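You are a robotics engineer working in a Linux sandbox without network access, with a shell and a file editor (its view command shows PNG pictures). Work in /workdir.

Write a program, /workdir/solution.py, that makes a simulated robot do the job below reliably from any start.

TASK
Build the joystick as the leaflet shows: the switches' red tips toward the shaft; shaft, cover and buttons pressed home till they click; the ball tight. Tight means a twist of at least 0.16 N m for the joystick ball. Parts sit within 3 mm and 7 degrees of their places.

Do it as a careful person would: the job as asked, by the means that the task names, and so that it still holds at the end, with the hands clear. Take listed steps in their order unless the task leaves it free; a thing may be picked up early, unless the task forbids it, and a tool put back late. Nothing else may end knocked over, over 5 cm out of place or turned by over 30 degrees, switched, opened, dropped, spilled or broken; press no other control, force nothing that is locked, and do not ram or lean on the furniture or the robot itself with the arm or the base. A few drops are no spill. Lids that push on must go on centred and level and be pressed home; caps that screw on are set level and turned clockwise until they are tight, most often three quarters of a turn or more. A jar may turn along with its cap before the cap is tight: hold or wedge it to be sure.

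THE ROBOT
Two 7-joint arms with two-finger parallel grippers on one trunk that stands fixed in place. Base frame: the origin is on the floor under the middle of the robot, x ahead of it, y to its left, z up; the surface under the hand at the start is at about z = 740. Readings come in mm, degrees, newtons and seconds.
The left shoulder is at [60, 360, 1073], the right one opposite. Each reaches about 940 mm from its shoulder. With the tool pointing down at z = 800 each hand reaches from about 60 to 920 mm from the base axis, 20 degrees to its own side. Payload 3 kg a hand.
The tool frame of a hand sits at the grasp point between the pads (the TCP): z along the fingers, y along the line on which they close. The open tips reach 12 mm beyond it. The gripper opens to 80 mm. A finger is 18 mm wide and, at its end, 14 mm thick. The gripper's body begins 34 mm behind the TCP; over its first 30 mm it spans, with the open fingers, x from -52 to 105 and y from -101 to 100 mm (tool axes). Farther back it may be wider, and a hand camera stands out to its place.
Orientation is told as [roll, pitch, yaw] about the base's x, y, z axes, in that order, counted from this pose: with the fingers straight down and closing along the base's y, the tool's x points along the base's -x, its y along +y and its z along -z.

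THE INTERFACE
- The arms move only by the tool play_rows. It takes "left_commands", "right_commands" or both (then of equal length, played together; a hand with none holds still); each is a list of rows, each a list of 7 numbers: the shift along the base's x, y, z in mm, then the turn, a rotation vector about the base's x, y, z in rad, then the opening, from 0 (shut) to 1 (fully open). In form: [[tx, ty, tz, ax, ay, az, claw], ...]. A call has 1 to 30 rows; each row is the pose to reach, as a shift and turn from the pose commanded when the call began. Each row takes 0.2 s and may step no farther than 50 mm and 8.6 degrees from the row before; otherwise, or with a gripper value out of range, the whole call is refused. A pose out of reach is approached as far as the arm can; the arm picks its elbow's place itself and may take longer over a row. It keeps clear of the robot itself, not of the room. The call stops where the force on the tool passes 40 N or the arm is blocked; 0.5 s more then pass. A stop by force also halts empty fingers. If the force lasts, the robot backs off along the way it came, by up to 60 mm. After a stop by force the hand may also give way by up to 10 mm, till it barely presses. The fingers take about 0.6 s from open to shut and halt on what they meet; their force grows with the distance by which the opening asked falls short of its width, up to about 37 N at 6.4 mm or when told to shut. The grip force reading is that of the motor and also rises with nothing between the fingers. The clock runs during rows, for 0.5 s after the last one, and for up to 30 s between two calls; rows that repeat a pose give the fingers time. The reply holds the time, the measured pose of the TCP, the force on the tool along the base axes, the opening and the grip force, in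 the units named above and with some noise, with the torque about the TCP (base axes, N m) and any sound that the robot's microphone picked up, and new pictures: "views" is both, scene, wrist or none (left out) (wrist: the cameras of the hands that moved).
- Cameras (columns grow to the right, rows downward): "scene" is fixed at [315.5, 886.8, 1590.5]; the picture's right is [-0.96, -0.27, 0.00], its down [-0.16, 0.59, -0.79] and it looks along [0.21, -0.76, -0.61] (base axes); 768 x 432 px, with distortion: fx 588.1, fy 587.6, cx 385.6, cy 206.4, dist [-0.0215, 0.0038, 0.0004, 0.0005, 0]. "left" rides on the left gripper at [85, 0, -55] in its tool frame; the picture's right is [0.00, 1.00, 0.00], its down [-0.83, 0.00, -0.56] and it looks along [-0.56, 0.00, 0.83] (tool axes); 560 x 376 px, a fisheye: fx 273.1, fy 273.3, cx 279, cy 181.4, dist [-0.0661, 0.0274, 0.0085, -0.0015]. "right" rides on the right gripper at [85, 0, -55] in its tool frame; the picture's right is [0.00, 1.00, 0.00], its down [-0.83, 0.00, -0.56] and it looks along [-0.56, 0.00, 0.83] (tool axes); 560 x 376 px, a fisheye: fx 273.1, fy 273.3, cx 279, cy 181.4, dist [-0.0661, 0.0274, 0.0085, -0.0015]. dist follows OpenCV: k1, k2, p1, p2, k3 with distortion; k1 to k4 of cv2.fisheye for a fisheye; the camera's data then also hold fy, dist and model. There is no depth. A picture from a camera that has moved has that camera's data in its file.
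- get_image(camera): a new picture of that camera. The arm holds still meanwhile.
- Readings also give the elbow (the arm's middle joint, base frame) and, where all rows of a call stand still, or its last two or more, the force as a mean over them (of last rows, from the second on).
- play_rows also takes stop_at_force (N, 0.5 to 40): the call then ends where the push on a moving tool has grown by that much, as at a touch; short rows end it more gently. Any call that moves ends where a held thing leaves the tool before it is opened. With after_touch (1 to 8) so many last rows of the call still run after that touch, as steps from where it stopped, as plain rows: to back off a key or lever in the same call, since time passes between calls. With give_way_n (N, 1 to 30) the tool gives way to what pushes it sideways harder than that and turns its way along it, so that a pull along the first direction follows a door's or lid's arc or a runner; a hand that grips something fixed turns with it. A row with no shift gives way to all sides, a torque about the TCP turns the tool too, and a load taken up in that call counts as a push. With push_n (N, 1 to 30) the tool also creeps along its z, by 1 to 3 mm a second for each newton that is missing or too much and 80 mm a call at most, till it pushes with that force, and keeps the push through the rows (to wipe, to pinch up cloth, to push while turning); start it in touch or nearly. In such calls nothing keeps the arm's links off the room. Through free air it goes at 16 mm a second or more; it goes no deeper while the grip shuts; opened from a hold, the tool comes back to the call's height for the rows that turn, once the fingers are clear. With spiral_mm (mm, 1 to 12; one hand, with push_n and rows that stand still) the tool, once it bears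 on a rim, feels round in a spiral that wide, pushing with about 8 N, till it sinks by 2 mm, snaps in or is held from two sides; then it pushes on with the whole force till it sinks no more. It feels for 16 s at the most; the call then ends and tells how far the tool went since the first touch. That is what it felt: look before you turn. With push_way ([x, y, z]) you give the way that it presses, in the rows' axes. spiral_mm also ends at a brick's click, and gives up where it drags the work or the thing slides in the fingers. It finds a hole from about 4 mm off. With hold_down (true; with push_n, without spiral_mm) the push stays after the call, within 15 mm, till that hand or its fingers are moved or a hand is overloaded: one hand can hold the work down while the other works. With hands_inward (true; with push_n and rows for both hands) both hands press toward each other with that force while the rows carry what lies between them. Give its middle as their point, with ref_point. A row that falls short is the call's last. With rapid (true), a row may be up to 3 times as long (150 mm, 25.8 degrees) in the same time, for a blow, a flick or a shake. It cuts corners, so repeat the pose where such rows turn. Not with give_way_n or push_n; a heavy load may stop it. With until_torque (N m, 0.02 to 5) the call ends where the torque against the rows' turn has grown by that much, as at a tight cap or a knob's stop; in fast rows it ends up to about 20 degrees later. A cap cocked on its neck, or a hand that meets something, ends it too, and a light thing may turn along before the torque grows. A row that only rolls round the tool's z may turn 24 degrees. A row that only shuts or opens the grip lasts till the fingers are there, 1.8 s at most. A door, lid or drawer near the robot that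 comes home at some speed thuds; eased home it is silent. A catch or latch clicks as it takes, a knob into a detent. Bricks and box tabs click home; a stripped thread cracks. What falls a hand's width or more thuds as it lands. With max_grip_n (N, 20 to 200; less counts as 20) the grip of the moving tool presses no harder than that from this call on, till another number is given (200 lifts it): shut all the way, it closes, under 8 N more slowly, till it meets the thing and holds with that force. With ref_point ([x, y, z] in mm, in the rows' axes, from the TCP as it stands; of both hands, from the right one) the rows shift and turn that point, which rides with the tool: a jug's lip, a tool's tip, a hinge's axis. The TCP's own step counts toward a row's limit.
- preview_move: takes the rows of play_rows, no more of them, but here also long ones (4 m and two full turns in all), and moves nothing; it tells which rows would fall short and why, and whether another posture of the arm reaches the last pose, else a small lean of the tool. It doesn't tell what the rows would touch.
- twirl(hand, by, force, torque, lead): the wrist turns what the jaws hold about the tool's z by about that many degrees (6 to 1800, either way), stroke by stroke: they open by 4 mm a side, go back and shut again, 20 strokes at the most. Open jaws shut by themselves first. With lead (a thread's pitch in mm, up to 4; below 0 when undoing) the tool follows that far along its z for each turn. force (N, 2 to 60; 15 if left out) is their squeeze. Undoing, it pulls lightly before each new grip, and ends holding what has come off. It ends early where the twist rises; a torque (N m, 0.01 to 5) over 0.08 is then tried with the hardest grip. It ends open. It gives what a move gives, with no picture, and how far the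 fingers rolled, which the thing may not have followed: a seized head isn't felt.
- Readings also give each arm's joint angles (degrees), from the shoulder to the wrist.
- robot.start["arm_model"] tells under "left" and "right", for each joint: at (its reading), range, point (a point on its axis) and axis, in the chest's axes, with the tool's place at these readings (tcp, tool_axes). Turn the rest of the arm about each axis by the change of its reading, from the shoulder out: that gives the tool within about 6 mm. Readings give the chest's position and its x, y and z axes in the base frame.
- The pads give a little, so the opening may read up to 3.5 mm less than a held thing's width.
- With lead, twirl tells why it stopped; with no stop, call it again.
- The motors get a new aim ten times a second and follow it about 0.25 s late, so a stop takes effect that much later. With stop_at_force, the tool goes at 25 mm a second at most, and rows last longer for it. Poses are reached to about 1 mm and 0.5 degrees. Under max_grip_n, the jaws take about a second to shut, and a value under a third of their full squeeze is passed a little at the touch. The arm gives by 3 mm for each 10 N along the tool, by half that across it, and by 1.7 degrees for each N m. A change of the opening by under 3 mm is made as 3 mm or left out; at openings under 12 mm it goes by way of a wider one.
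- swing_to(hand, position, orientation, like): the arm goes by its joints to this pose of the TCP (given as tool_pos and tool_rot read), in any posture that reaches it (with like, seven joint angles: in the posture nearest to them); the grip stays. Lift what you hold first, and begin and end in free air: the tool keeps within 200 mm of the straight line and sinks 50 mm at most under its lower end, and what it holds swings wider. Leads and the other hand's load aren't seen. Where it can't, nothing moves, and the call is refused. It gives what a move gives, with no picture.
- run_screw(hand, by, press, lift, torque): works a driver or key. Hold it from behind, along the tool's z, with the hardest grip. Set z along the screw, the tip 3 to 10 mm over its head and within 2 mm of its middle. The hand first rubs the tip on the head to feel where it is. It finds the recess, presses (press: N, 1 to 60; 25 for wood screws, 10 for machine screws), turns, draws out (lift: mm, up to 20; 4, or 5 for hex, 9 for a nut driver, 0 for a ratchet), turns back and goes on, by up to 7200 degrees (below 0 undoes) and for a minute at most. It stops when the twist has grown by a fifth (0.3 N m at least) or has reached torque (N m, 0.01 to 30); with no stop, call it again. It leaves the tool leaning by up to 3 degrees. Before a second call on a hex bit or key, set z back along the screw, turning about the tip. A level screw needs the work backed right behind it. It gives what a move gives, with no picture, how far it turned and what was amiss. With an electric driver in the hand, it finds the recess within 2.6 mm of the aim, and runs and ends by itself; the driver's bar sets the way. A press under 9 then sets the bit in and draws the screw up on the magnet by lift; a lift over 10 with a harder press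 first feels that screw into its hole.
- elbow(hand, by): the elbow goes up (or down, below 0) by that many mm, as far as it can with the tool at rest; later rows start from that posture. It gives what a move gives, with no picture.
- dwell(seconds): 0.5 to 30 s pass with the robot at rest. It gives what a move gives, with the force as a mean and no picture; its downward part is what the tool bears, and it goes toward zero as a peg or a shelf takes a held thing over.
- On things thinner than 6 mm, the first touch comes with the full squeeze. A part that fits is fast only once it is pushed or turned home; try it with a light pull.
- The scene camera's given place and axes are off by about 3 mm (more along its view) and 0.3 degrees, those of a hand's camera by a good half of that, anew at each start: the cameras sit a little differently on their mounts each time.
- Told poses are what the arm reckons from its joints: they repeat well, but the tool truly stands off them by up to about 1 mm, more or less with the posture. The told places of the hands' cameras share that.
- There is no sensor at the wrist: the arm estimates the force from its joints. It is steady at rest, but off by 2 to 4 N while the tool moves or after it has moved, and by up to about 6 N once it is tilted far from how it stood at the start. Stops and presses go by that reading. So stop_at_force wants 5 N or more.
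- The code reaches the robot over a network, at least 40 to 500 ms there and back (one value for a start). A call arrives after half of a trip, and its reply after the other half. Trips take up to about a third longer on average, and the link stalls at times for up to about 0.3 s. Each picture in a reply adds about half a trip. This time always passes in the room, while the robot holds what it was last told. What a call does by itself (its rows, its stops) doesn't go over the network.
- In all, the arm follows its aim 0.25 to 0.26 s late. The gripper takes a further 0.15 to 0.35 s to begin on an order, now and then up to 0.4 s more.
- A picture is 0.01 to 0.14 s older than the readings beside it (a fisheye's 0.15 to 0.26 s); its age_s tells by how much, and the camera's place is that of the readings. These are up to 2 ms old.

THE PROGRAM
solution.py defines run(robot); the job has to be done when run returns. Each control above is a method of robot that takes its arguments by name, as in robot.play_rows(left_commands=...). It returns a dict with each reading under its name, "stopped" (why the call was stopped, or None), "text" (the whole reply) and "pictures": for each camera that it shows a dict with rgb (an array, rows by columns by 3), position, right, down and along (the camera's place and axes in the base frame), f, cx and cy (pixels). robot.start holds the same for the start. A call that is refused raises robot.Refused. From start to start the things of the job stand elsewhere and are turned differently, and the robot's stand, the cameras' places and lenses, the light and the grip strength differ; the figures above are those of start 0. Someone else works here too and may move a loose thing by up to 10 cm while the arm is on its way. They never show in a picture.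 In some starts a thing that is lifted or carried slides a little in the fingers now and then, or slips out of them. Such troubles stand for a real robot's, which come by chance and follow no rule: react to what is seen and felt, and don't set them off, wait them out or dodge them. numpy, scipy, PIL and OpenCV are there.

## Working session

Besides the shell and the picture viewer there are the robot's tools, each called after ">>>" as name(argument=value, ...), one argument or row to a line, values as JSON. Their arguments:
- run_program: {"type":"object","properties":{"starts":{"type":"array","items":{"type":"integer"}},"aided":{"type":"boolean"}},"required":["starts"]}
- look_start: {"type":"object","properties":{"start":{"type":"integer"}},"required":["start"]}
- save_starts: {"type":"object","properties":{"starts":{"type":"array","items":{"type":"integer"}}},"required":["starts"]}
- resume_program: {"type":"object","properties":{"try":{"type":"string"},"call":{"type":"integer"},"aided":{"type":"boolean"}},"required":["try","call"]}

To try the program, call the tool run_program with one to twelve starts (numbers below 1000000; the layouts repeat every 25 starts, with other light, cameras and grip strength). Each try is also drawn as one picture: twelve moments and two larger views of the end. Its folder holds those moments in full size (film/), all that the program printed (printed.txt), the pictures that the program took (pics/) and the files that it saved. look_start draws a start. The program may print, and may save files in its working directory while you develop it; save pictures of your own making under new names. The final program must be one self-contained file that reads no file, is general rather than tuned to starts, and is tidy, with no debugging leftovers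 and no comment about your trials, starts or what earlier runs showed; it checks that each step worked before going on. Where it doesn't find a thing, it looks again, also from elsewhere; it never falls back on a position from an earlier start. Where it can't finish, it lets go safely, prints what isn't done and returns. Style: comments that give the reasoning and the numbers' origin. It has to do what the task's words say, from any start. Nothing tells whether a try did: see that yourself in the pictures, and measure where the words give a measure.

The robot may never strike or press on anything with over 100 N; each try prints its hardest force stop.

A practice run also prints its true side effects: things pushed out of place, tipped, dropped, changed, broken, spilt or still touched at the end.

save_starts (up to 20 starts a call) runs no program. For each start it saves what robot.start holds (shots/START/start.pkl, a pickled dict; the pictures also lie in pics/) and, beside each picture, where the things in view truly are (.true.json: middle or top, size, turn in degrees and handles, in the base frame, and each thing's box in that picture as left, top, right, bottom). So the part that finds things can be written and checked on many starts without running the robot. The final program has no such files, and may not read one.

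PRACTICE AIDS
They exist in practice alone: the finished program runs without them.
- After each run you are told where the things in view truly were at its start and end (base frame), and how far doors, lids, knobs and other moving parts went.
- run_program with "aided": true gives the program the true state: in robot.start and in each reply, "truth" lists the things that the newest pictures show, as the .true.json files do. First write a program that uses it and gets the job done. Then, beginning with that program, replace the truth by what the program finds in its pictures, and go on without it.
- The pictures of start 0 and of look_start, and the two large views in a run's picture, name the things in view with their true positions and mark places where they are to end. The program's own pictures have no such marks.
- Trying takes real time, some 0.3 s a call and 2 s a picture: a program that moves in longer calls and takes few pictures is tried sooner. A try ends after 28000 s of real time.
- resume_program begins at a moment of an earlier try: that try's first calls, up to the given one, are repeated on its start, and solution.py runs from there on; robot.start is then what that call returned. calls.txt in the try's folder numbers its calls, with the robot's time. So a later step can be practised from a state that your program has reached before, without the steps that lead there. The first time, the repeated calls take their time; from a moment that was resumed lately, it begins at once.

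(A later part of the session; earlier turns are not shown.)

>>> run_program(
  starts=[27,29,30,31,33,36,37,41,43,44,46,28],
  aided=true,
)

```text
start 27: the program ran to its end; ended at 1120 s after 579 calls; force stops 0; side effects: none; picture: runs/027_start27/film.png
truly, at the start (base frame, mm): micro switch middle [583.0, -178.0, 745.0], turned -65.0 degrees; micro switch middle [542.0, -406.0, 745.0], turned 89.0 degrees; micro switch middle [556.0, -6.0, 745.0], turned 140.0 degrees; micro switch middle [506.0, -84.0, 745.0], turned -4.0 degrees; centring bush middle [657.0, 29.0, 747.0], turned 108.0 degrees; dust washer middle [639.0, -326.0, 752.0], turned -97.0 degrees; shaft sleeve middle [564.0, -355.0, 746.0], turned -15.0 degrees; joystick shaft middle [646.0, -263.0, 777.0], turned -97.0 degrees; joystick cover middle [729.0, 123.0, 763.0], turned -170.0 degrees; fire button middle [502.0, 127.0, 754.0], turned -66.0 degrees; fire button middle [531.0, -138.0, 754.0], turned 114.0 degrees; joystick ball middle [575.0, -257.0, 756.0], turned -15.0 degrees; parts block middle [643.0, -294.0, 745.0], turned -97.0 degrees; blue adapter middle [650.0, 275.0, 748.0], turned -98.0 degrees; joystick base middle [680.0, -130.0, 750.0], turned -90.0 degrees; white kit box right front ear middle [560.0, 352.0, 741.0], turned to -0.0 degrees (shut 90.0, open 0.0)
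truly, at the end (base frame, mm): micro switch middle [655.0, -106.0, 760.0], turned -89.0 degrees; micro switch middle [680.0, -131.0, 760.0], turned 0.0 degrees; micro switch middle [705.0, -106.0, 760.0], turned 90.0 degrees; micro switch middle [680.0, -80.0, 760.0], turned -180.0 degrees; centring bush middle [680.0, -106.0, 773.0], turned 92.0 degrees; dust washer middle [640.0, -148.0, 785.0], turned 133.0 degrees; shaft sleeve middle [676.0, -160.0, 790.0], turned 19.0 degrees; joystick shaft middle [680.0, -106.0, 788.0], turned 0.0 degrees; joystick cover middle [680.0, -130.0, 772.0], turned -90.0 degrees; fire button middle [683.0, -137.0, 798.0], turned -92.0 degrees; fire button middle [580.0, -154.0, 754.0], turned 112.0 degrees; joystick ball middle [549.0, -163.0, 756.0], turned 2.0 degrees; joystick base middle [680.0, -130.0, 750.0], turned -90.0 degrees; parts block middle [643.0, -294.0, 745.0], turned -97.0 degrees; white kit box inner wall middle [513.0, 460.0, 741.0], turned to 0.0 degrees (shut 90.0, open 0.0); white kit box wall top middle [538.0, 460.0, 741.0], turned to -0.0 degrees (shut 90.0, open 0.0)
truly, parts that move: white kit box right front ear turns from 90 (shut) to 0 (open) degrees: -0 at the start, -0 to -0 on the way, -0 at the end; white kit box inner wall turns from 90 (shut) to 0 (open) degrees: 0 at the start, 0 to 0 on the way, 0 at the end; white kit box wall top turns from 90 (shut) to 0 (open) degrees: -0 at the start, -0 to -0 on the way, -0 at the end; white kit box right side turns from 90 (shut) to 0 (open) degrees: 0 at the start, 0 to 0 on the way, 0 at the end; white kit box right back ear turns from 90 (shut) to 0 (open) degrees: 0 at the start, 0 to 0 on the way, 0 at the end
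DROP ball [ 670. -119.  851.] ((549.0, -163.0, 756.0), 120, 2.0)
clock 1119 real 1274 cpu 78

start 29: the program ran to its end; ended at 687 s after 300 calls; force stops 0; side effects: none; picture: runs/027_start29/film.png
truly, at the start (base frame, mm): micro switch middle [582.0, -174.0, 745.0], turned -47.0 degrees; micro switch middle [540.0, -76.0, 745.0], turned 116.0 degrees; micro switch middle [809.0, -383.0, 745.0], turned 120.0 degrees; micro switch middle [585.0, -251.0, 745.0], turned -137.0 degrees; centring bush middle [553.0, -308.0, 747.0], turned 143.0 degrees; dust washer middle [629.0, -470.0, 752.0], turned -113.0 degrees; shaft sleeve middle [525.0, -432.0, 746.0], turned 165.0 degrees; joystick shaft middle [653.0, -412.0, 777.0], turned -113.0 degrees; joystick cover middle [727.0, 2.0, 763.0], turned -90.0 degrees; fire button middle [495.0, 39.0, 754.0], turned -5.0 degrees; fire button middle [488.0, -54.0, 754.0], turned -138.0 degrees; joystick ball middle [506.0, -147.0, 756.0], turned -139.0 degrees; blue adapter middle [650.0, 175.0, 748.0], turned -98.0 degrees; screw tin middle [745.0, 175.0, 750.0], turned -70.0 degrees; parts block middle [641.0, -441.0, 745.0], turned -113.0 degrees; white kit box right side middle [658.0, 252.0, 741.0], turned to 0.0 degrees (shut 90.0, open 0.0)
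truly, at the end (base frame, mm): micro switch middle [608.0, -179.0, 745.0], turned -20.0 degrees; micro switch middle [680.0, -231.0, 760.0], turned 0.0 degrees; micro switch middle [712.0, -231.0, 762.0], turned -162.0 degrees; micro switch middle [611.0, -243.0, 745.0], turned -135.0 degrees; centring bush middle [553.0, -308.0, 747.0], turned 143.0 degrees; dust washer middle [629.0, -470.0, 752.0], turned -113.0 degrees; shaft sleeve middle [525.0, -432.0, 746.0], turned 165.0 degrees; joystick shaft middle [681.0, -368.0, 749.0], turned 131.0 degrees; joystick cover middle [727.0, 2.0, 763.0], turned -90.0 degrees; fire button middle [495.0, 39.0, 754.0], turned -5.0 degrees; fire button middle [488.0, -54.0, 754.0], turned -138.0 degrees; joystick ball middle [506.0, -147.0, 756.0], turned -139.0 degrees; parts block middle [641.0, -441.0, 745.0], turned -113.0 degrees; joystick base middle [680.0, -230.0, 750.0], turned -90.0 degrees; leaflet middle [964.0, -154.0, 873.0], turned -91.0 degrees; white kit box inner wall middle [513.0, 360.0, 741.0], turned to 0.0 degrees (shut 90.0, open 0.0)
truly, parts that move: white kit box right side turns from 90 (shut) to 0 (open) degrees: 0 at the start, 0 to 0 on the way, 0 at the end; white kit box inner wall turns from 90 (shut) to 0 (open) degrees: 0 at the start, 0 to 0 on the way, 0 at the end; white kit box wall top turns from 90 (shut) to 0 (open) degrees: -0 at the start, -0 to -0 on the way, -0 at the end; white kit box front wall turns from 90 (shut) to 0 (open) degrees: -0 at the start, -0 to -0 on the way, -0 at the end; white kit box right front ear turns from 90 (shut) to 0 (open) degrees: -0 at the start, -0 to -0 on the way, -0 at the end
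DROP shaft [ 669. -289.  818.] ((681.0, -368.0, 749.0), 102, 131.0)
clock 686 real 937 cpu 140

start 30: the program ran to its end; ended at 552 s after 272 calls; force stops 0; side effects: none; picture: runs/027_start30/film.png
truly, at the start (base frame, mm): micro switch middle [740.0, -508.0, 745.0], turned -44.0 degrees; micro switch middle [525.0, -157.0, 745.0], turned 131.0 degrees; micro switch middle [523.0, -261.0, 745.0], turned -98.0 degrees; micro switch middle [440.0, -233.0, 745.0], turned 143.0 degrees; centring bush middle [446.0, -422.0, 747.0], turned 138.0 degrees; dust washer middle [695.0, -422.0, 752.0], turned -94.0 degrees; shaft sleeve middle [637.0, -538.0, 746.0], turned 43.0 degrees; joystick shaft middle [699.0, -359.0, 777.0], turned -94.0 degrees; joystick cover middle [598.0, 48.0, 763.0], turned -178.0 degrees; fire button middle [671.0, -102.0, 754.0], turned 35.0 degrees; fire button middle [577.0, -103.0, 754.0], turned 99.0 degrees; joystick ball middle [738.0, -238.0, 756.0], turned 36.0 degrees; blue adapter middle [600.0, 175.0, 748.0], turned -98.0 degrees; screw tin middle [695.0, 175.0, 750.0], turned -70.0 degrees; joystick base middle [630.0, -230.0, 750.0], turned -90.0 degrees; white kit box right side middle [608.0, 252.0, 741.0], turned to 0.0 degrees (shut 90.0, open 0.0)
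truly, at the end (base frame, mm): micro switch middle [630.0, -263.0, 760.0], turned -81.0 degrees; micro switch middle [630.0, -231.0, 760.0], turned 0.0 degrees; micro switch middle [655.0, -206.0, 760.0], turned 90.0 degrees; micro switch middle [528.0, -180.0, 745.0], turned 52.0 degrees; centring bush middle [446.0, -422.0, 747.0], turned 138.0 degrees; dust washer middle [695.0, -422.0, 752.0], turned -94.0 degrees; shaft sleeve middle [637.0, -538.0, 746.0], turned 43.0 degrees; joystick shaft middle [689.0, -276.0, 757.0], turned 172.0 degrees; joystick cover middle [598.0, 48.0, 763.0], turned -178.0 degrees; fire button middle [671.0, -102.0, 754.0], turned 35.0 degrees; fire button middle [577.0, -103.0, 754.0], turned 99.0 degrees; joystick ball middle [738.0, -238.0, 756.0], turned 36.0 degrees; joystick base middle [630.0, -230.0, 750.0], turned -90.0 degrees; parts block middle [697.0, -391.0, 745.0], turned -94.0 degrees; leaflet middle [884.0, -322.0, 873.0], turned -92.0 degrees; white kit box inner wall middle [463.0, 360.0, 741.0], turned to 0.0 degrees (shut 90.0, open 0.0)
truly, parts that move: white kit box right side turns from 90 (shut) to 0 (open) degrees: 0 at the start, 0 to 0 on the way, 0 at the end; white kit box inner wall turns from 90 (shut) to 0 (open) degrees: 0 at the start, 0 to 0 on the way, 0 at the end; white kit box wall top turns from 90 (shut) to 0 (open) degrees: -0 at the start, -0 to -0 on the way, -0 at the end; white kit box front wall turns from 90 (shut) to 0 (open) degrees: -0 at the start, -0 to -0 on the way, -0 at the end; white kit box left front ear turns from 90 (shut) to 0 (open) degrees: -0 at the start, -0 to -0 on the way, -0 at the end
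DROP shaft [ 636. -218.  818.] ((689.0, -276.0, 757.0), 118, 172.0)
clock 552 real 757 cpu 110

start 31: the program ran to its end; ended at 763 s after 349 calls; force stops 0; side effects: none; picture: runs/027_start31/film.png
truly, at the start (base frame, mm): micro switch middle [417.0, -83.0, 745.0], turned -117.0 degrees; micro switch middle [526.0, -280.0, 745.0], turned -54.0 degrees; micro switch middle [766.0, -304.0, 745.0], turned 173.0 degrees; micro switch middle [714.0, -340.0, 745.0], turned -67.0 degrees; centring bush middle [791.0, -200.0, 747.0], turned 1.0 degrees; dust washer middle [639.0, -446.0, 752.0], turned -74.0 degrees; shaft sleeve middle [499.0, -228.0, 746.0], turned 25.0 degrees; joystick shaft middle [621.0, -386.0, 777.0], turned -74.0 degrees; joystick cover middle [560.0, 36.0, 763.0], turned 94.0 degrees; fire button middle [440.0, 30.0, 754.0], turned 135.0 degrees; fire button middle [483.0, -432.0, 754.0], turned 51.0 degrees; joystick ball middle [681.0, -86.0, 756.0], turned -1.0 degrees; parts block middle [630.0, -416.0, 745.0], turned -74.0 degrees; blue adapter middle [600.0, 175.0, 748.0], turned -98.0 degrees; white kit box right front ear middle [510.0, 252.0, 741.0], turned to -0.0 degrees (shut 90.0, open 0.0); screw tin middle [695.0, 175.0, 750.0], turned -70.0 degrees
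truly, at the end (base frame, mm): micro switch middle [534.0, -150.0, 745.0], turned 71.0 degrees; micro switch middle [630.0, -231.0, 760.0], turned 0.0 degrees; micro switch middle [721.0, -210.0, 745.0], turned 51.0 degrees; micro switch middle [655.0, -286.0, 760.0], turned -81.0 degrees; centring bush middle [791.0, -200.0, 747.0], turned 1.0 degrees; dust washer middle [639.0, -446.0, 752.0], turned -74.0 degrees; shaft sleeve middle [499.0, -228.0, 746.0], turned 25.0 degrees; joystick shaft middle [553.0, -334.0, 749.0], turned 12.0 degrees; joystick cover middle [560.0, 36.0, 763.0], turned 94.0 degrees; fire button middle [440.0, 30.0, 754.0], turned 135.0 degrees; fire button middle [483.0, -432.0, 754.0], turned 51.0 degrees; joystick ball middle [681.0, -86.0, 756.0], turned -1.0 degrees; parts block middle [630.0, -416.0, 745.0], turned -74.0 degrees; joystick base middle [630.0, -230.0, 750.0], turned -90.0 degrees; white kit box inner wall middle [463.0, 360.0, 741.0], turned to 0.0 degrees (shut 90.0, open 0.0); white kit box wall top middle [487.0, 360.0, 741.0], turned to -0.0 degrees (shut 90.0, open 0.0)
truly, parts that move: white kit box right front ear turns from 90 (shut) to 0 (open) degrees: -0 at the start, -0 to -0 on the way, -0 at the end; white kit box inner wall turns from 90 (shut) to 0 (open) degrees: 0 at the start, 0 to 0 on the way, 0 at the end; white kit box wall top turns from 90 (shut) to 0 (open) degrees: -0 at the start, -0 to -0 on the way, -0 at the end; white kit box front wall turns from 90 (shut) to 0 (open) degrees: -0 at the start, -0 to -0 on the way, -0 at the end; white kit box right side turns from 90 (shut) to 0 (open) degrees: 0 at the start, 0 to 0 on the way, 0 at the end
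DROP shaft [ 626. -297.  816.] ((553.0, -334.0, 749.0), 102, 12.0)
clock 762 real 1000 cpu 143

start 33: the simulator could not run this start; take another

start 36: the program ran to its end; ended at 506 s after 321 calls; force stops 0; side effects: none; picture: runs/027_start36/film.png
truly, at the start (base frame, mm): micro switch middle [820.0, -343.0, 745.0], turned -102.0 degrees; micro switch middle [571.0, -100.0, 745.0], turned 158.0 degrees; micro switch middle [661.0, -503.0, 745.0], turned -109.0 degrees; micro switch middle [640.0, -395.0, 745.0], turned -152.0 degrees; centring bush middle [754.0, -99.0, 747.0], turned 93.0 degrees; dust washer middle [731.0, -427.0, 752.0], turned -74.0 degrees; shaft sleeve middle [556.0, -274.0, 746.0], turned 160.0 degrees; joystick shaft middle [713.0, -367.0, 777.0], turned -74.0 degrees; joystick cover middle [624.0, 22.0, 763.0], turned 122.0 degrees; fire button middle [498.0, 62.0, 754.0], turned 164.0 degrees; fire button middle [586.0, -228.0, 754.0], turned -180.0 degrees; joystick ball middle [502.0, -162.0, 756.0], turned 66.0 degrees; parts block middle [722.0, -397.0, 745.0], turned -74.0 degrees; joystick base middle [680.0, -230.0, 750.0], turned -90.0 degrees; white kit box right front ear middle [560.0, 252.0, 741.0], turned to -0.0 degrees (shut 90.0, open 0.0); blue adapter middle [650.0, 175.0, 748.0], turned -98.0 degrees
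truly, at the end (base frame, mm): micro switch middle [680.0, -181.0, 760.0], turned 180.0 degrees; micro switch middle [706.0, -206.0, 760.0], turned 90.0 degrees; micro switch middle [680.0, -231.0, 760.0], turned 0.0 degrees; micro switch middle [655.0, -205.0, 760.0], turned -90.0 degrees; centring bush middle [744.0, -117.0, 747.0], turned 90.0 degrees; dust washer middle [731.0, -427.0, 752.0], turned -74.0 degrees; shaft sleeve middle [556.0, -274.0, 746.0], turned 160.0 degrees; joystick shaft middle [680.0, -206.0, 788.0], turned 1.0 degrees; joystick cover middle [711.0, -136.0, 776.0], turned -25.0 degrees; fire button middle [498.0, 62.0, 754.0], turned 164.0 degrees; fire button middle [586.0, -228.0, 754.0], turned -180.0 degrees; joystick ball middle [502.0, -162.0, 756.0], turned 66.0 degrees; joystick base middle [680.0, -230.0, 750.0], turned -90.0 degrees; leaflet middle [964.0, -208.0, 873.0], turned -89.0 degrees; parts block middle [722.0, -397.0, 745.0], turned -74.0 degrees; screw tin middle [745.0, 175.0, 750.0], turned -70.0 degrees
truly, parts that move: white kit box right front ear turns from 90 (shut) to 0 (open) degrees: -0 at the start, -0 to -0 on the way, -0 at the end; white kit box inner wall turns from 90 (shut) to 0 (open) degrees: 0 at the start, 0 to 0 on the way, 0 at the end; white kit box wall top turns from 90 (shut) to 0 (open) degrees: -0 at the start, -0 to -0 on the way, -0 at the end; white kit box front wall turns from 90 (shut) to 0 (open) degrees: -0 at the start, -0 to -0 on the way, -0 at the end; white kit box right side turns from 90 (shut) to 0 (open) degrees: 0 at the start, 0 to 0 on the way, 0 at the end
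DROP cover [ 665. -132.  883.] ((711.0, -136.0, 776.0), 15, -25.0)
clock 506 real 723 cpu 71

start 37: the program ran to its end; ended at 591 s after 361 calls; force stops 0; side effects: none; picture: runs/027_start37/film.png
truly, at the start (base frame, mm): micro switch middle [584.0, -238.0, 745.0], turned -93.0 degrees; micro switch middle [643.0, -20.0, 745.0], turned -22.0 degrees; micro switch middle [752.0, -346.0, 745.0], turned -129.0 degrees; micro switch middle [747.0, -154.0, 745.0], turned -165.0 degrees; centring bush middle [540.0, -288.0, 747.0], turned 107.0 degrees; dust washer middle [693.0, -319.0, 752.0], turned -83.0 degrees; shaft sleeve middle [536.0, -168.0, 746.0], turned 77.0 degrees; joystick shaft middle [685.0, -256.0, 777.0], turned -83.0 degrees; joystick cover middle [634.0, 92.0, 763.0], turned 88.0 degrees; fire button middle [473.0, -82.0, 754.0], turned 67.0 degrees; fire button middle [745.0, -84.0, 754.0], turned 177.0 degrees; joystick ball middle [514.0, -21.0, 756.0], turned 170.0 degrees; blue adapter middle [600.0, 275.0, 748.0], turned -98.0 degrees; screw tin middle [695.0, 275.0, 750.0], turned -70.0 degrees; parts block middle [689.0, -287.0, 745.0], turned -83.0 degrees; white kit box right side middle [608.0, 352.0, 741.0], turned to 0.0 degrees (shut 90.0, open 0.0)
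truly, at the end (base frame, mm): micro switch middle [604.0, -108.0, 760.0], turned -90.0 degrees; micro switch middle [629.0, -133.0, 760.0], turned 1.0 degrees; micro switch middle [654.0, -108.0, 760.0], turned 90.0 degrees; micro switch middle [629.0, -83.0, 760.0], turned -179.0 degrees; centring bush middle [569.0, -230.0, 750.0], turned 155.0 degrees; dust washer middle [693.0, -319.0, 752.0], turned -83.0 degrees; shaft sleeve middle [536.0, -168.0, 746.0], turned 77.0 degrees; joystick shaft middle [629.0, -108.0, 788.0], turned 1.0 degrees; joystick cover middle [648.0, -73.0, 790.0], turned -35.0 degrees; fire button middle [473.0, -82.0, 754.0], turned 67.0 degrees; fire button middle [762.0, -75.0, 754.0], turned -174.0 degrees; joystick ball middle [514.0, -21.0, 756.0], turned 170.0 degrees; joystick base middle [629.0, -132.0, 750.0], turned -89.0 degrees; leaflet middle [889.0, -73.0, 873.0], turned -87.0 degrees; parts block middle [689.0, -288.0, 745.0], turned -83.0 degrees; white kit box inner wall middle [463.0, 460.0, 741.0], turned to 0.0 degrees (shut 90.0, open 0.0)
truly, parts that move: white kit box right side turns from 90 (shut) to 0 (open) degrees: 0 at the start, 0 to 0 on the way, 0 at the end; white kit box inner wall turns from 90 (shut) to 0 (open) degrees: 0 at the start, 0 to 0 on the way, 0 at the end; white kit box wall top turns from 90 (shut) to 0 (open) degrees: -0 at the start, -0 to -0 on the way, -0 at the end; white kit box right front ear turns from 90 (shut) to 0 (open) degrees: -0 at the start, -0 to -0 on the way, -0 at the end
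DROP cover [629. -77. 883.] ((648.0, -73.0, 790.0), 27, -35.0)
clock 591 real 818 cpu 79

start 41: the program ran to its end; ended at 511 s after 321 calls; force stops 0; side effects: none; picture: runs/027_start41/film.png
truly, at the start (base frame, mm): micro switch middle [595.0, -452.0, 745.0], turned 94.0 degrees; micro switch middle [482.0, -316.0, 745.0], turned -165.0 degrees; micro switch middle [846.0, -193.0, 745.0], turned -72.0 degrees; micro switch middle [475.0, -175.0, 745.0], turned 116.0 degrees; centring bush middle [797.0, -223.0, 747.0], turned 167.0 degrees; dust washer middle [783.0, -436.0, 752.0], turned -87.0 degrees; shaft sleeve middle [582.0, -232.0, 746.0], turned -178.0 degrees; joystick shaft middle [779.0, -373.0, 777.0], turned -87.0 degrees; joystick cover middle [778.0, -11.0, 763.0], turned -116.0 degrees; fire button middle [565.0, 29.0, 754.0], turned -37.0 degrees; fire button middle [565.0, -49.0, 754.0], turned -77.0 degrees; joystick ball middle [625.0, -19.0, 756.0], turned -55.0 degrees; blue adapter middle [650.0, 175.0, 748.0], turned -98.0 degrees; joystick base middle [680.0, -230.0, 750.0], turned -90.0 degrees; screw tin middle [745.0, 175.0, 750.0], turned -70.0 degrees; white kit box right front ear middle [560.0, 252.0, 741.0], turned to -0.0 degrees (shut 90.0, open 0.0)
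truly, at the end (base frame, mm): micro switch middle [680.0, -231.0, 760.0], turned 0.0 degrees; micro switch middle [680.0, -181.0, 760.0], turned -180.0 degrees; micro switch middle [655.0, -206.0, 760.0], turned -90.0 degrees; micro switch middle [706.0, -206.0, 760.0], turned 90.0 degrees; centring bush middle [747.0, -215.0, 747.0], turned 166.0 degrees; dust washer middle [783.0, -436.0, 752.0], turned -87.0 degrees; shaft sleeve middle [582.0, -232.0, 746.0], turned -178.0 degrees; joystick shaft middle [680.0, -206.0, 788.0], turned 0.0 degrees; joystick cover middle [702.0, -118.0, 776.0], turned -99.0 degrees; fire button middle [565.0, 29.0, 754.0], turned -37.0 degrees; fire button middle [565.0, -49.0, 754.0], turned -77.0 degrees; joystick ball middle [625.0, -19.0, 756.0], turned -55.0 degrees; joystick base middle [680.0, -230.0, 750.0], turned -90.0 degrees; parts block middle [781.0, -405.0, 745.0], turned -87.0 degrees; screw tin middle [745.0, 175.0, 750.0], turned -70.0 degrees; blue adapter middle [650.0, 175.0, 748.0], turned -98.0 degrees
truly, parts that move: white kit box right front ear turns from 90 (shut) to 0 (open) degrees: -0 at the start, -0 to -0 on the way, -0 at the end; white kit box inner wall turns from 90 (shut) to 0 (open) degrees: 0 at the start, 0 to 0 on the way, 0 at the end; white kit box wall top turns from 90 (shut) to 0 (open) degrees: -0 at the start, -0 to -0 on the way, -0 at the end; white kit box front wall turns from 90 (shut) to 0 (open) degrees: -0 at the start, -0 to -0 on the way, -0 at the end; white kit box left front ear turns from 90 (shut) to 0 (open) degrees: -0 at the start, -0 to -0 on the way, -0 at the end; white kit box right side turns from 90 (shut) to 0 (open) degrees: 0 at the start, 0 to 0 on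 the way, 0 at the end; white kit box right back ear turns from 90 (shut) to 0 (open) degrees: 0 at the start, 0 to 0 on the way, 0 at the end; white kit box right lid wing turns from 90 (shut) to 0 (open) degrees: 0 at the start, 0 to 0 on the way, 0 at the end
DROP cover [ 713. -140.  882.] ((702.0, -118.0, 776.0), 10, -99.0)
clock 511 real 736 cpu 69

start 43: the program ran to its end; ended at 557 s after 297 calls; force stops 0; side effects: none; picture: runs/027_start43/film.png
truly, at the start (base frame, mm): micro switch middle [514.0, -155.0, 745.0], turned -93.0 degrees; micro switch middle [591.0, -185.0, 745.0], turned -99.0 degrees; micro switch middle [494.0, -54.0, 745.0], turned 136.0 degrees; micro switch middle [662.0, -374.0, 745.0], turned 130.0 degrees; centring bush middle [520.0, -308.0, 747.0], turned 43.0 degrees; dust washer middle [783.0, -225.0, 752.0], turned -101.0 degrees; shaft sleeve middle [811.0, -373.0, 746.0], turned 38.0 degrees; joystick shaft middle [795.0, -163.0, 777.0], turned -101.0 degrees; joystick cover middle [765.0, 128.0, 763.0], turned 94.0 degrees; fire button middle [568.0, 108.0, 754.0], turned 77.0 degrees; fire button middle [583.0, -298.0, 754.0], turned 132.0 degrees; joystick ball middle [662.0, 0.0, 756.0], turned -61.0 degrees
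truly, at the end (base frame, mm): micro switch middle [572.0, -171.0, 745.0], turned -6.0 degrees; micro switch middle [680.0, -131.0, 760.0], turned -1.0 degrees; micro switch middle [610.0, -92.0, 745.0], turned -129.0 degrees; micro switch middle [676.0, -165.0, 760.0], turned 165.0 degrees; centring bush middle [520.0, -308.0, 747.0], turned 43.0 degrees; dust washer middle [783.0, -226.0, 752.0], turned -101.0 degrees; shaft sleeve middle [811.0, -373.0, 746.0], turned 38.0 degrees; joystick shaft middle [798.0, -112.0, 749.0], turned 140.0 degrees; joystick cover middle [765.0, 128.0, 763.0], turned 94.0 degrees; fire button middle [568.0, 108.0, 754.0], turned 77.0 degrees; fire button middle [583.0, -298.0, 754.0], turned 132.0 degrees; joystick ball middle [662.0, 0.0, 756.0], turned -61.0 degrees; parts block middle [789.0, -195.0, 745.0], turned -101.0 degrees; joystick base middle [680.0, -130.0, 750.0], turned -90.0 degrees; leaflet middle [1007.0, -94.0, 873.0], turned -95.0 degrees; white kit box inner wall middle [513.0, 460.0, 741.0], turned to 0.0 degrees (shut 90.0, open 0.0)
truly, parts that move: white kit box inner wall turns from 90 (shut) to 0 (open) degrees: 0 at the start, 0 to 0 on the way, 0 at the end; white kit box wall top turns from 90 (shut) to 0 (open) degrees: -0 at the start, -0 to -0 on the way, -0 at the end; white kit box right front ear turns from 90 (shut) to 0 (open) degrees: -0 at the start, -0 to -0 on the way, -0 at the end; white kit box front wall turns from 90 (shut) to 0 (open) degrees: -0 at the start, -0 to -0 on the way, -0 at the end; white kit box right side turns from 90 (shut) to 0 (open) degrees: 0 at the start, 0 to 0 on the way, 0 at the end
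DROP shaft [ 725. -127.  818.] ((798.0, -112.0, 749.0), 102, 140.0)
clock 557 real 801 cpu 125

start 44: the program ran to its end; ended at 704 s after 338 calls; force stops 0; side effects: none; picture: runs/027_start44/film.png
truly, at the start (base frame, mm): micro switch middle [614.0, 48.0, 745.0], turned 86.0 degrees; micro switch middle [817.0, -350.0, 745.0], turned 109.0 degrees; micro switch middle [633.0, -332.0, 745.0], turned -134.0 degrees; micro switch middle [626.0, -202.0, 745.0], turned -131.0 degrees; centring bush middle [533.0, -25.0, 747.0], turned -66.0 degrees; dust washer middle [857.0, -289.0, 752.0], turned -93.0 degrees; shaft sleeve middle [691.0, -372.0, 746.0], turned -113.0 degrees; joystick shaft middle [860.0, -226.0, 777.0], turned -93.0 degrees; joystick cover middle [797.0, 63.0, 763.0], turned -135.0 degrees; fire button middle [604.0, -19.0, 754.0], turned 90.0 degrees; fire button middle [631.0, 137.0, 754.0], turned -134.0 degrees; joystick ball middle [555.0, -243.0, 756.0], turned -141.0 degrees; joystick base middle [730.0, -130.0, 750.0], turned -90.0 degrees; blue adapter middle [700.0, 275.0, 748.0], turned -98.0 degrees; white kit box right front ear middle [610.0, 352.0, 741.0], turned to -0.0 degrees (shut 90.0, open 0.0); white kit box right side middle [708.0, 352.0, 741.0], turned to 0.0 degrees (shut 90.0, open 0.0)
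truly, at the end (base frame, mm): micro switch middle [652.0, -15.0, 745.0], turned 12.0 degrees; micro switch middle [754.0, -226.0, 745.0], turned -153.0 degrees; micro switch middle [730.0, -131.0, 760.0], turned 0.0 degrees; micro switch middle [771.0, -131.0, 763.0], turned 52.0 degrees; centring bush middle [533.0, -25.0, 747.0], turned -66.0 degrees; dust washer middle [857.0, -289.0, 752.0], turned -93.0 degrees; shaft sleeve middle [691.0, -372.0, 746.0], turned -113.0 degrees; joystick shaft middle [724.0, -171.0, 764.0], turned -44.0 degrees; joystick cover middle [797.0, 63.0, 763.0], turned -135.0 degrees; fire button middle [604.0, -19.0, 754.0], turned 90.0 degrees; fire button middle [631.0, 137.0, 754.0], turned -134.0 degrees; joystick ball middle [555.0, -243.0, 756.0], turned -141.0 degrees; joystick base middle [730.0, -130.0, 750.0], turned -90.0 degrees; parts block middle [858.0, -258.0, 745.0], turned -93.0 degrees; leaflet middle [1034.0, -239.0, 873.0], turned -86.0 degrees; white kit box inner wall middle [563.0, 460.0, 741.0], turned to 0.0 degrees (shut 90.0, open 0.0)
truly, parts that move: white kit box right front ear turns from 90 (shut) to 0 (open) degrees: -0 at the start, -0 to -0 on the way, -0 at the end; white kit box right side turns from 90 (shut) to 0 (open) degrees: 0 at the start, 0 to 0 on the way, 0 at the end; white kit box inner wall turns from 90 (shut) to 0 (open) degrees: 0 at the start, 0 to 0 on the way, 0 at the end; white kit box wall top turns from 90 (shut) to 0 (open) degrees: -0 at the start, -0 to -0 on the way, -0 at the end
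DROP shaft [ 741. -117.  818.] ((724.0, -171.0, 764.0), 102, -44.0)
clock 704 real 1016 cpu 169

start 46: the program ran to its end; ended at 1090 s after 625 calls; force stops 0; side effects: stick button on the floor; picture: runs/027_start46/film.png
truly, at the start (base frame, mm): micro switch middle [544.0, -132.0, 745.0], turned -106.0 degrees; micro switch middle [494.0, -9.0, 745.0], turned -142.0 degrees; micro switch middle [583.0, -161.0, 745.0], turned 95.0 degrees; micro switch middle [629.0, -327.0, 745.0], turned -170.0 degrees; centring bush middle [563.0, -232.0, 747.0], turned 64.0 degrees; dust washer middle [729.0, -343.0, 752.0], turned -72.0 degrees; shaft sleeve middle [846.0, -321.0, 746.0], turned -103.0 degrees; joystick shaft middle [710.0, -283.0, 777.0], turned -72.0 degrees; joystick cover middle [730.0, 60.0, 763.0], turned -88.0 degrees; fire button middle [577.0, 24.0, 754.0], turned 114.0 degrees; fire button middle [819.0, -231.0, 754.0], turned -159.0 degrees; joystick ball middle [787.0, -110.0, 756.0], turned -28.0 degrees; blue adapter middle [650.0, 275.0, 748.0], turned -98.0 degrees; screw tin middle [745.0, 275.0, 750.0], turned -70.0 degrees; joystick base middle [680.0, -130.0, 750.0], turned -90.0 degrees; white kit box right side middle [658.0, 352.0, 741.0], turned to 0.0 degrees (shut 90.0, open 0.0)
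truly, at the end (base frame, mm): micro switch middle [706.0, -106.0, 760.0], turned 89.0 degrees; micro switch middle [680.0, -81.0, 760.0], turned 180.0 degrees; micro switch middle [680.0, -132.0, 760.0], turned 0.0 degrees; micro switch middle [655.0, -106.0, 760.0], turned -90.0 degrees; centring bush middle [680.0, -106.0, 773.0], turned 77.0 degrees; dust washer middle [695.0, -183.0, 785.0], turned -14.0 degrees; shaft sleeve middle [712.0, -148.0, 790.0], turned -91.0 degrees; joystick shaft middle [680.0, -106.0, 788.0], turned 0.0 degrees; joystick cover middle [680.0, -130.0, 772.0], turned -90.0 degrees; fire button middle [241.0, -99.0, 14.0], turned 98.0 degrees; fire button middle [819.0, -231.0, 754.0], turned -159.0 degrees; joystick ball middle [725.0, -107.0, 800.0], turned -29.0 degrees; joystick base middle [680.0, -130.0, 750.0], turned -90.0 degrees; parts block middle [720.0, -313.0, 745.0], turned -72.0 degrees; leaflet middle [997.0, -224.0, 873.0], turned -93.0 degrees; white kit box inner wall middle [513.0, 460.0, 741.0], turned to 0.0 degrees (shut 90.0, open 0.0)
truly, parts that move: white kit box right side turns from 90 (shut) to 0 (open) degrees: 0 at the start, 0 to 0 on the way, 0 at the end; white kit box inner wall turns from 90 (shut) to 0 (open) degrees: 0 at the start, 0 to 0 on the way, 0 at the end; white kit box wall top turns from 90 (shut) to 0 (open) degrees: -0 at the start, -0 to -0 on the way, -0 at the end; white kit box right front ear turns from 90 (shut) to 0 (open) degrees: -0 at the start, -0 to -0 on the way, -0 at the end; white kit box front wall turns from 90 (shut) to 0 (open) degrees: -0 at the start, -0 to -0 on the way, -0 at the end; white kit box right back ear turns from 90 (shut) to 0 (open) degrees: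 0 at the start, 0 to 0 on the way, 0 at the end
DROP ball [ 698. -106.  851.] ((725.0, -107.0, 800.0), 0, -29.0)
clock 1090 real 1297 cpu 104

start 28: the program ran to its end; ended at 646 s after 354 calls; force stops 0; side effects: none; picture: runs/027_start28/film.png
truly, at the start (base frame, mm): micro switch middle [578.0, -316.0, 745.0], turned -132.0 degrees; micro switch middle [654.0, -507.0, 745.0], turned -120.0 degrees; micro switch middle [643.0, -35.0, 745.0], turned -7.0 degrees; micro switch middle [827.0, -289.0, 745.0], turned -83.0 degrees; centring bush middle [572.0, -248.0, 747.0], turned 86.0 degrees; dust washer middle [759.0, -509.0, 752.0], turned -90.0 degrees; shaft sleeve middle [850.0, -361.0, 746.0], turned -73.0 degrees; joystick shaft middle [759.0, -446.0, 777.0], turned -90.0 degrees; joystick cover middle [796.0, 1.0, 763.0], turned 21.0 degrees; fire button middle [836.0, -182.0, 754.0], turned -178.0 degrees; fire button middle [855.0, -243.0, 754.0], turned -179.0 degrees; joystick ball middle [612.0, -439.0, 756.0], turned -66.0 degrees; blue adapter middle [700.0, 125.0, 748.0], turned -98.0 degrees; white kit box right front ear middle [610.0, 202.0, 741.0], turned to -0.0 degrees (shut 90.0, open 0.0); white kit box right side middle [708.0, 202.0, 741.0], turned to 0.0 degrees (shut 90.0, open 0.0); screw tin middle [795.0, 125.0, 750.0], turned -70.0 degrees
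truly, at the end (base frame, mm): micro switch middle [756.0, -256.0, 760.0], turned 90.0 degrees; micro switch middle [730.0, -281.0, 760.0], turned 0.0 degrees; micro switch middle [673.0, -142.0, 745.0], turned -47.0 degrees; micro switch middle [806.0, -288.0, 745.0], turned -104.0 degrees; centring bush middle [572.0, -248.0, 747.0], turned 86.0 degrees; dust washer middle [759.0, -509.0, 752.0], turned -90.0 degrees; shaft sleeve middle [850.0, -361.0, 746.0], turned -73.0 degrees; joystick shaft middle [741.0, -328.0, 787.0], turned -29.0 degrees; joystick cover middle [796.0, 1.0, 763.0], turned 21.0 degrees; fire button middle [775.0, -135.0, 754.0], turned -178.0 degrees; fire button middle [700.0, -135.0, 754.0], turned -179.0 degrees; joystick ball middle [612.0, -439.0, 756.0], turned -66.0 degrees; joystick base middle [730.0, -280.0, 750.0], turned -90.0 degrees; parts block middle [759.0, -477.0, 745.0], turned -90.0 degrees; leaflet middle [1055.0, -287.0, 873.0], turned -86.0 degrees; white kit box inner wall middle [563.0, 310.0, 741.0], turned to 0.0 degrees (shut 90.0, open 0.0)
truly, parts that move: white kit box right front ear turns from 90 (shut) to 0 (open) degrees: -0 at the start, -0 to -0 on the way, -0 at the end; white kit box right side turns from 90 (shut) to 0 (open) degrees: 0 at the start, 0 to 0 on the way, 0 at the end; white kit box inner wall turns from 90 (shut) to 0 (open) degrees: 0 at the start, 0 to 0 on the way, 0 at the end; white kit box wall top turns from 90 (shut) to 0 (open) degrees: -0 at the start, -0 to -0 on the way, -0 at the end; white kit box left front ear turns from 90 (shut) to 0 (open) degrees: -0 at the start, -0 to -0 on the way, -0 at the end; white kit box front wall turns from 90 (shut) to 0 (open) degrees: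 -0 at the start, -0 to -0 on the way, -0 at the end
DROP shaft [ 735. -288.  817.] ((741.0, -328.0, 787.0), 0, -29.0)
clock 645 real 894 cpu 132
```

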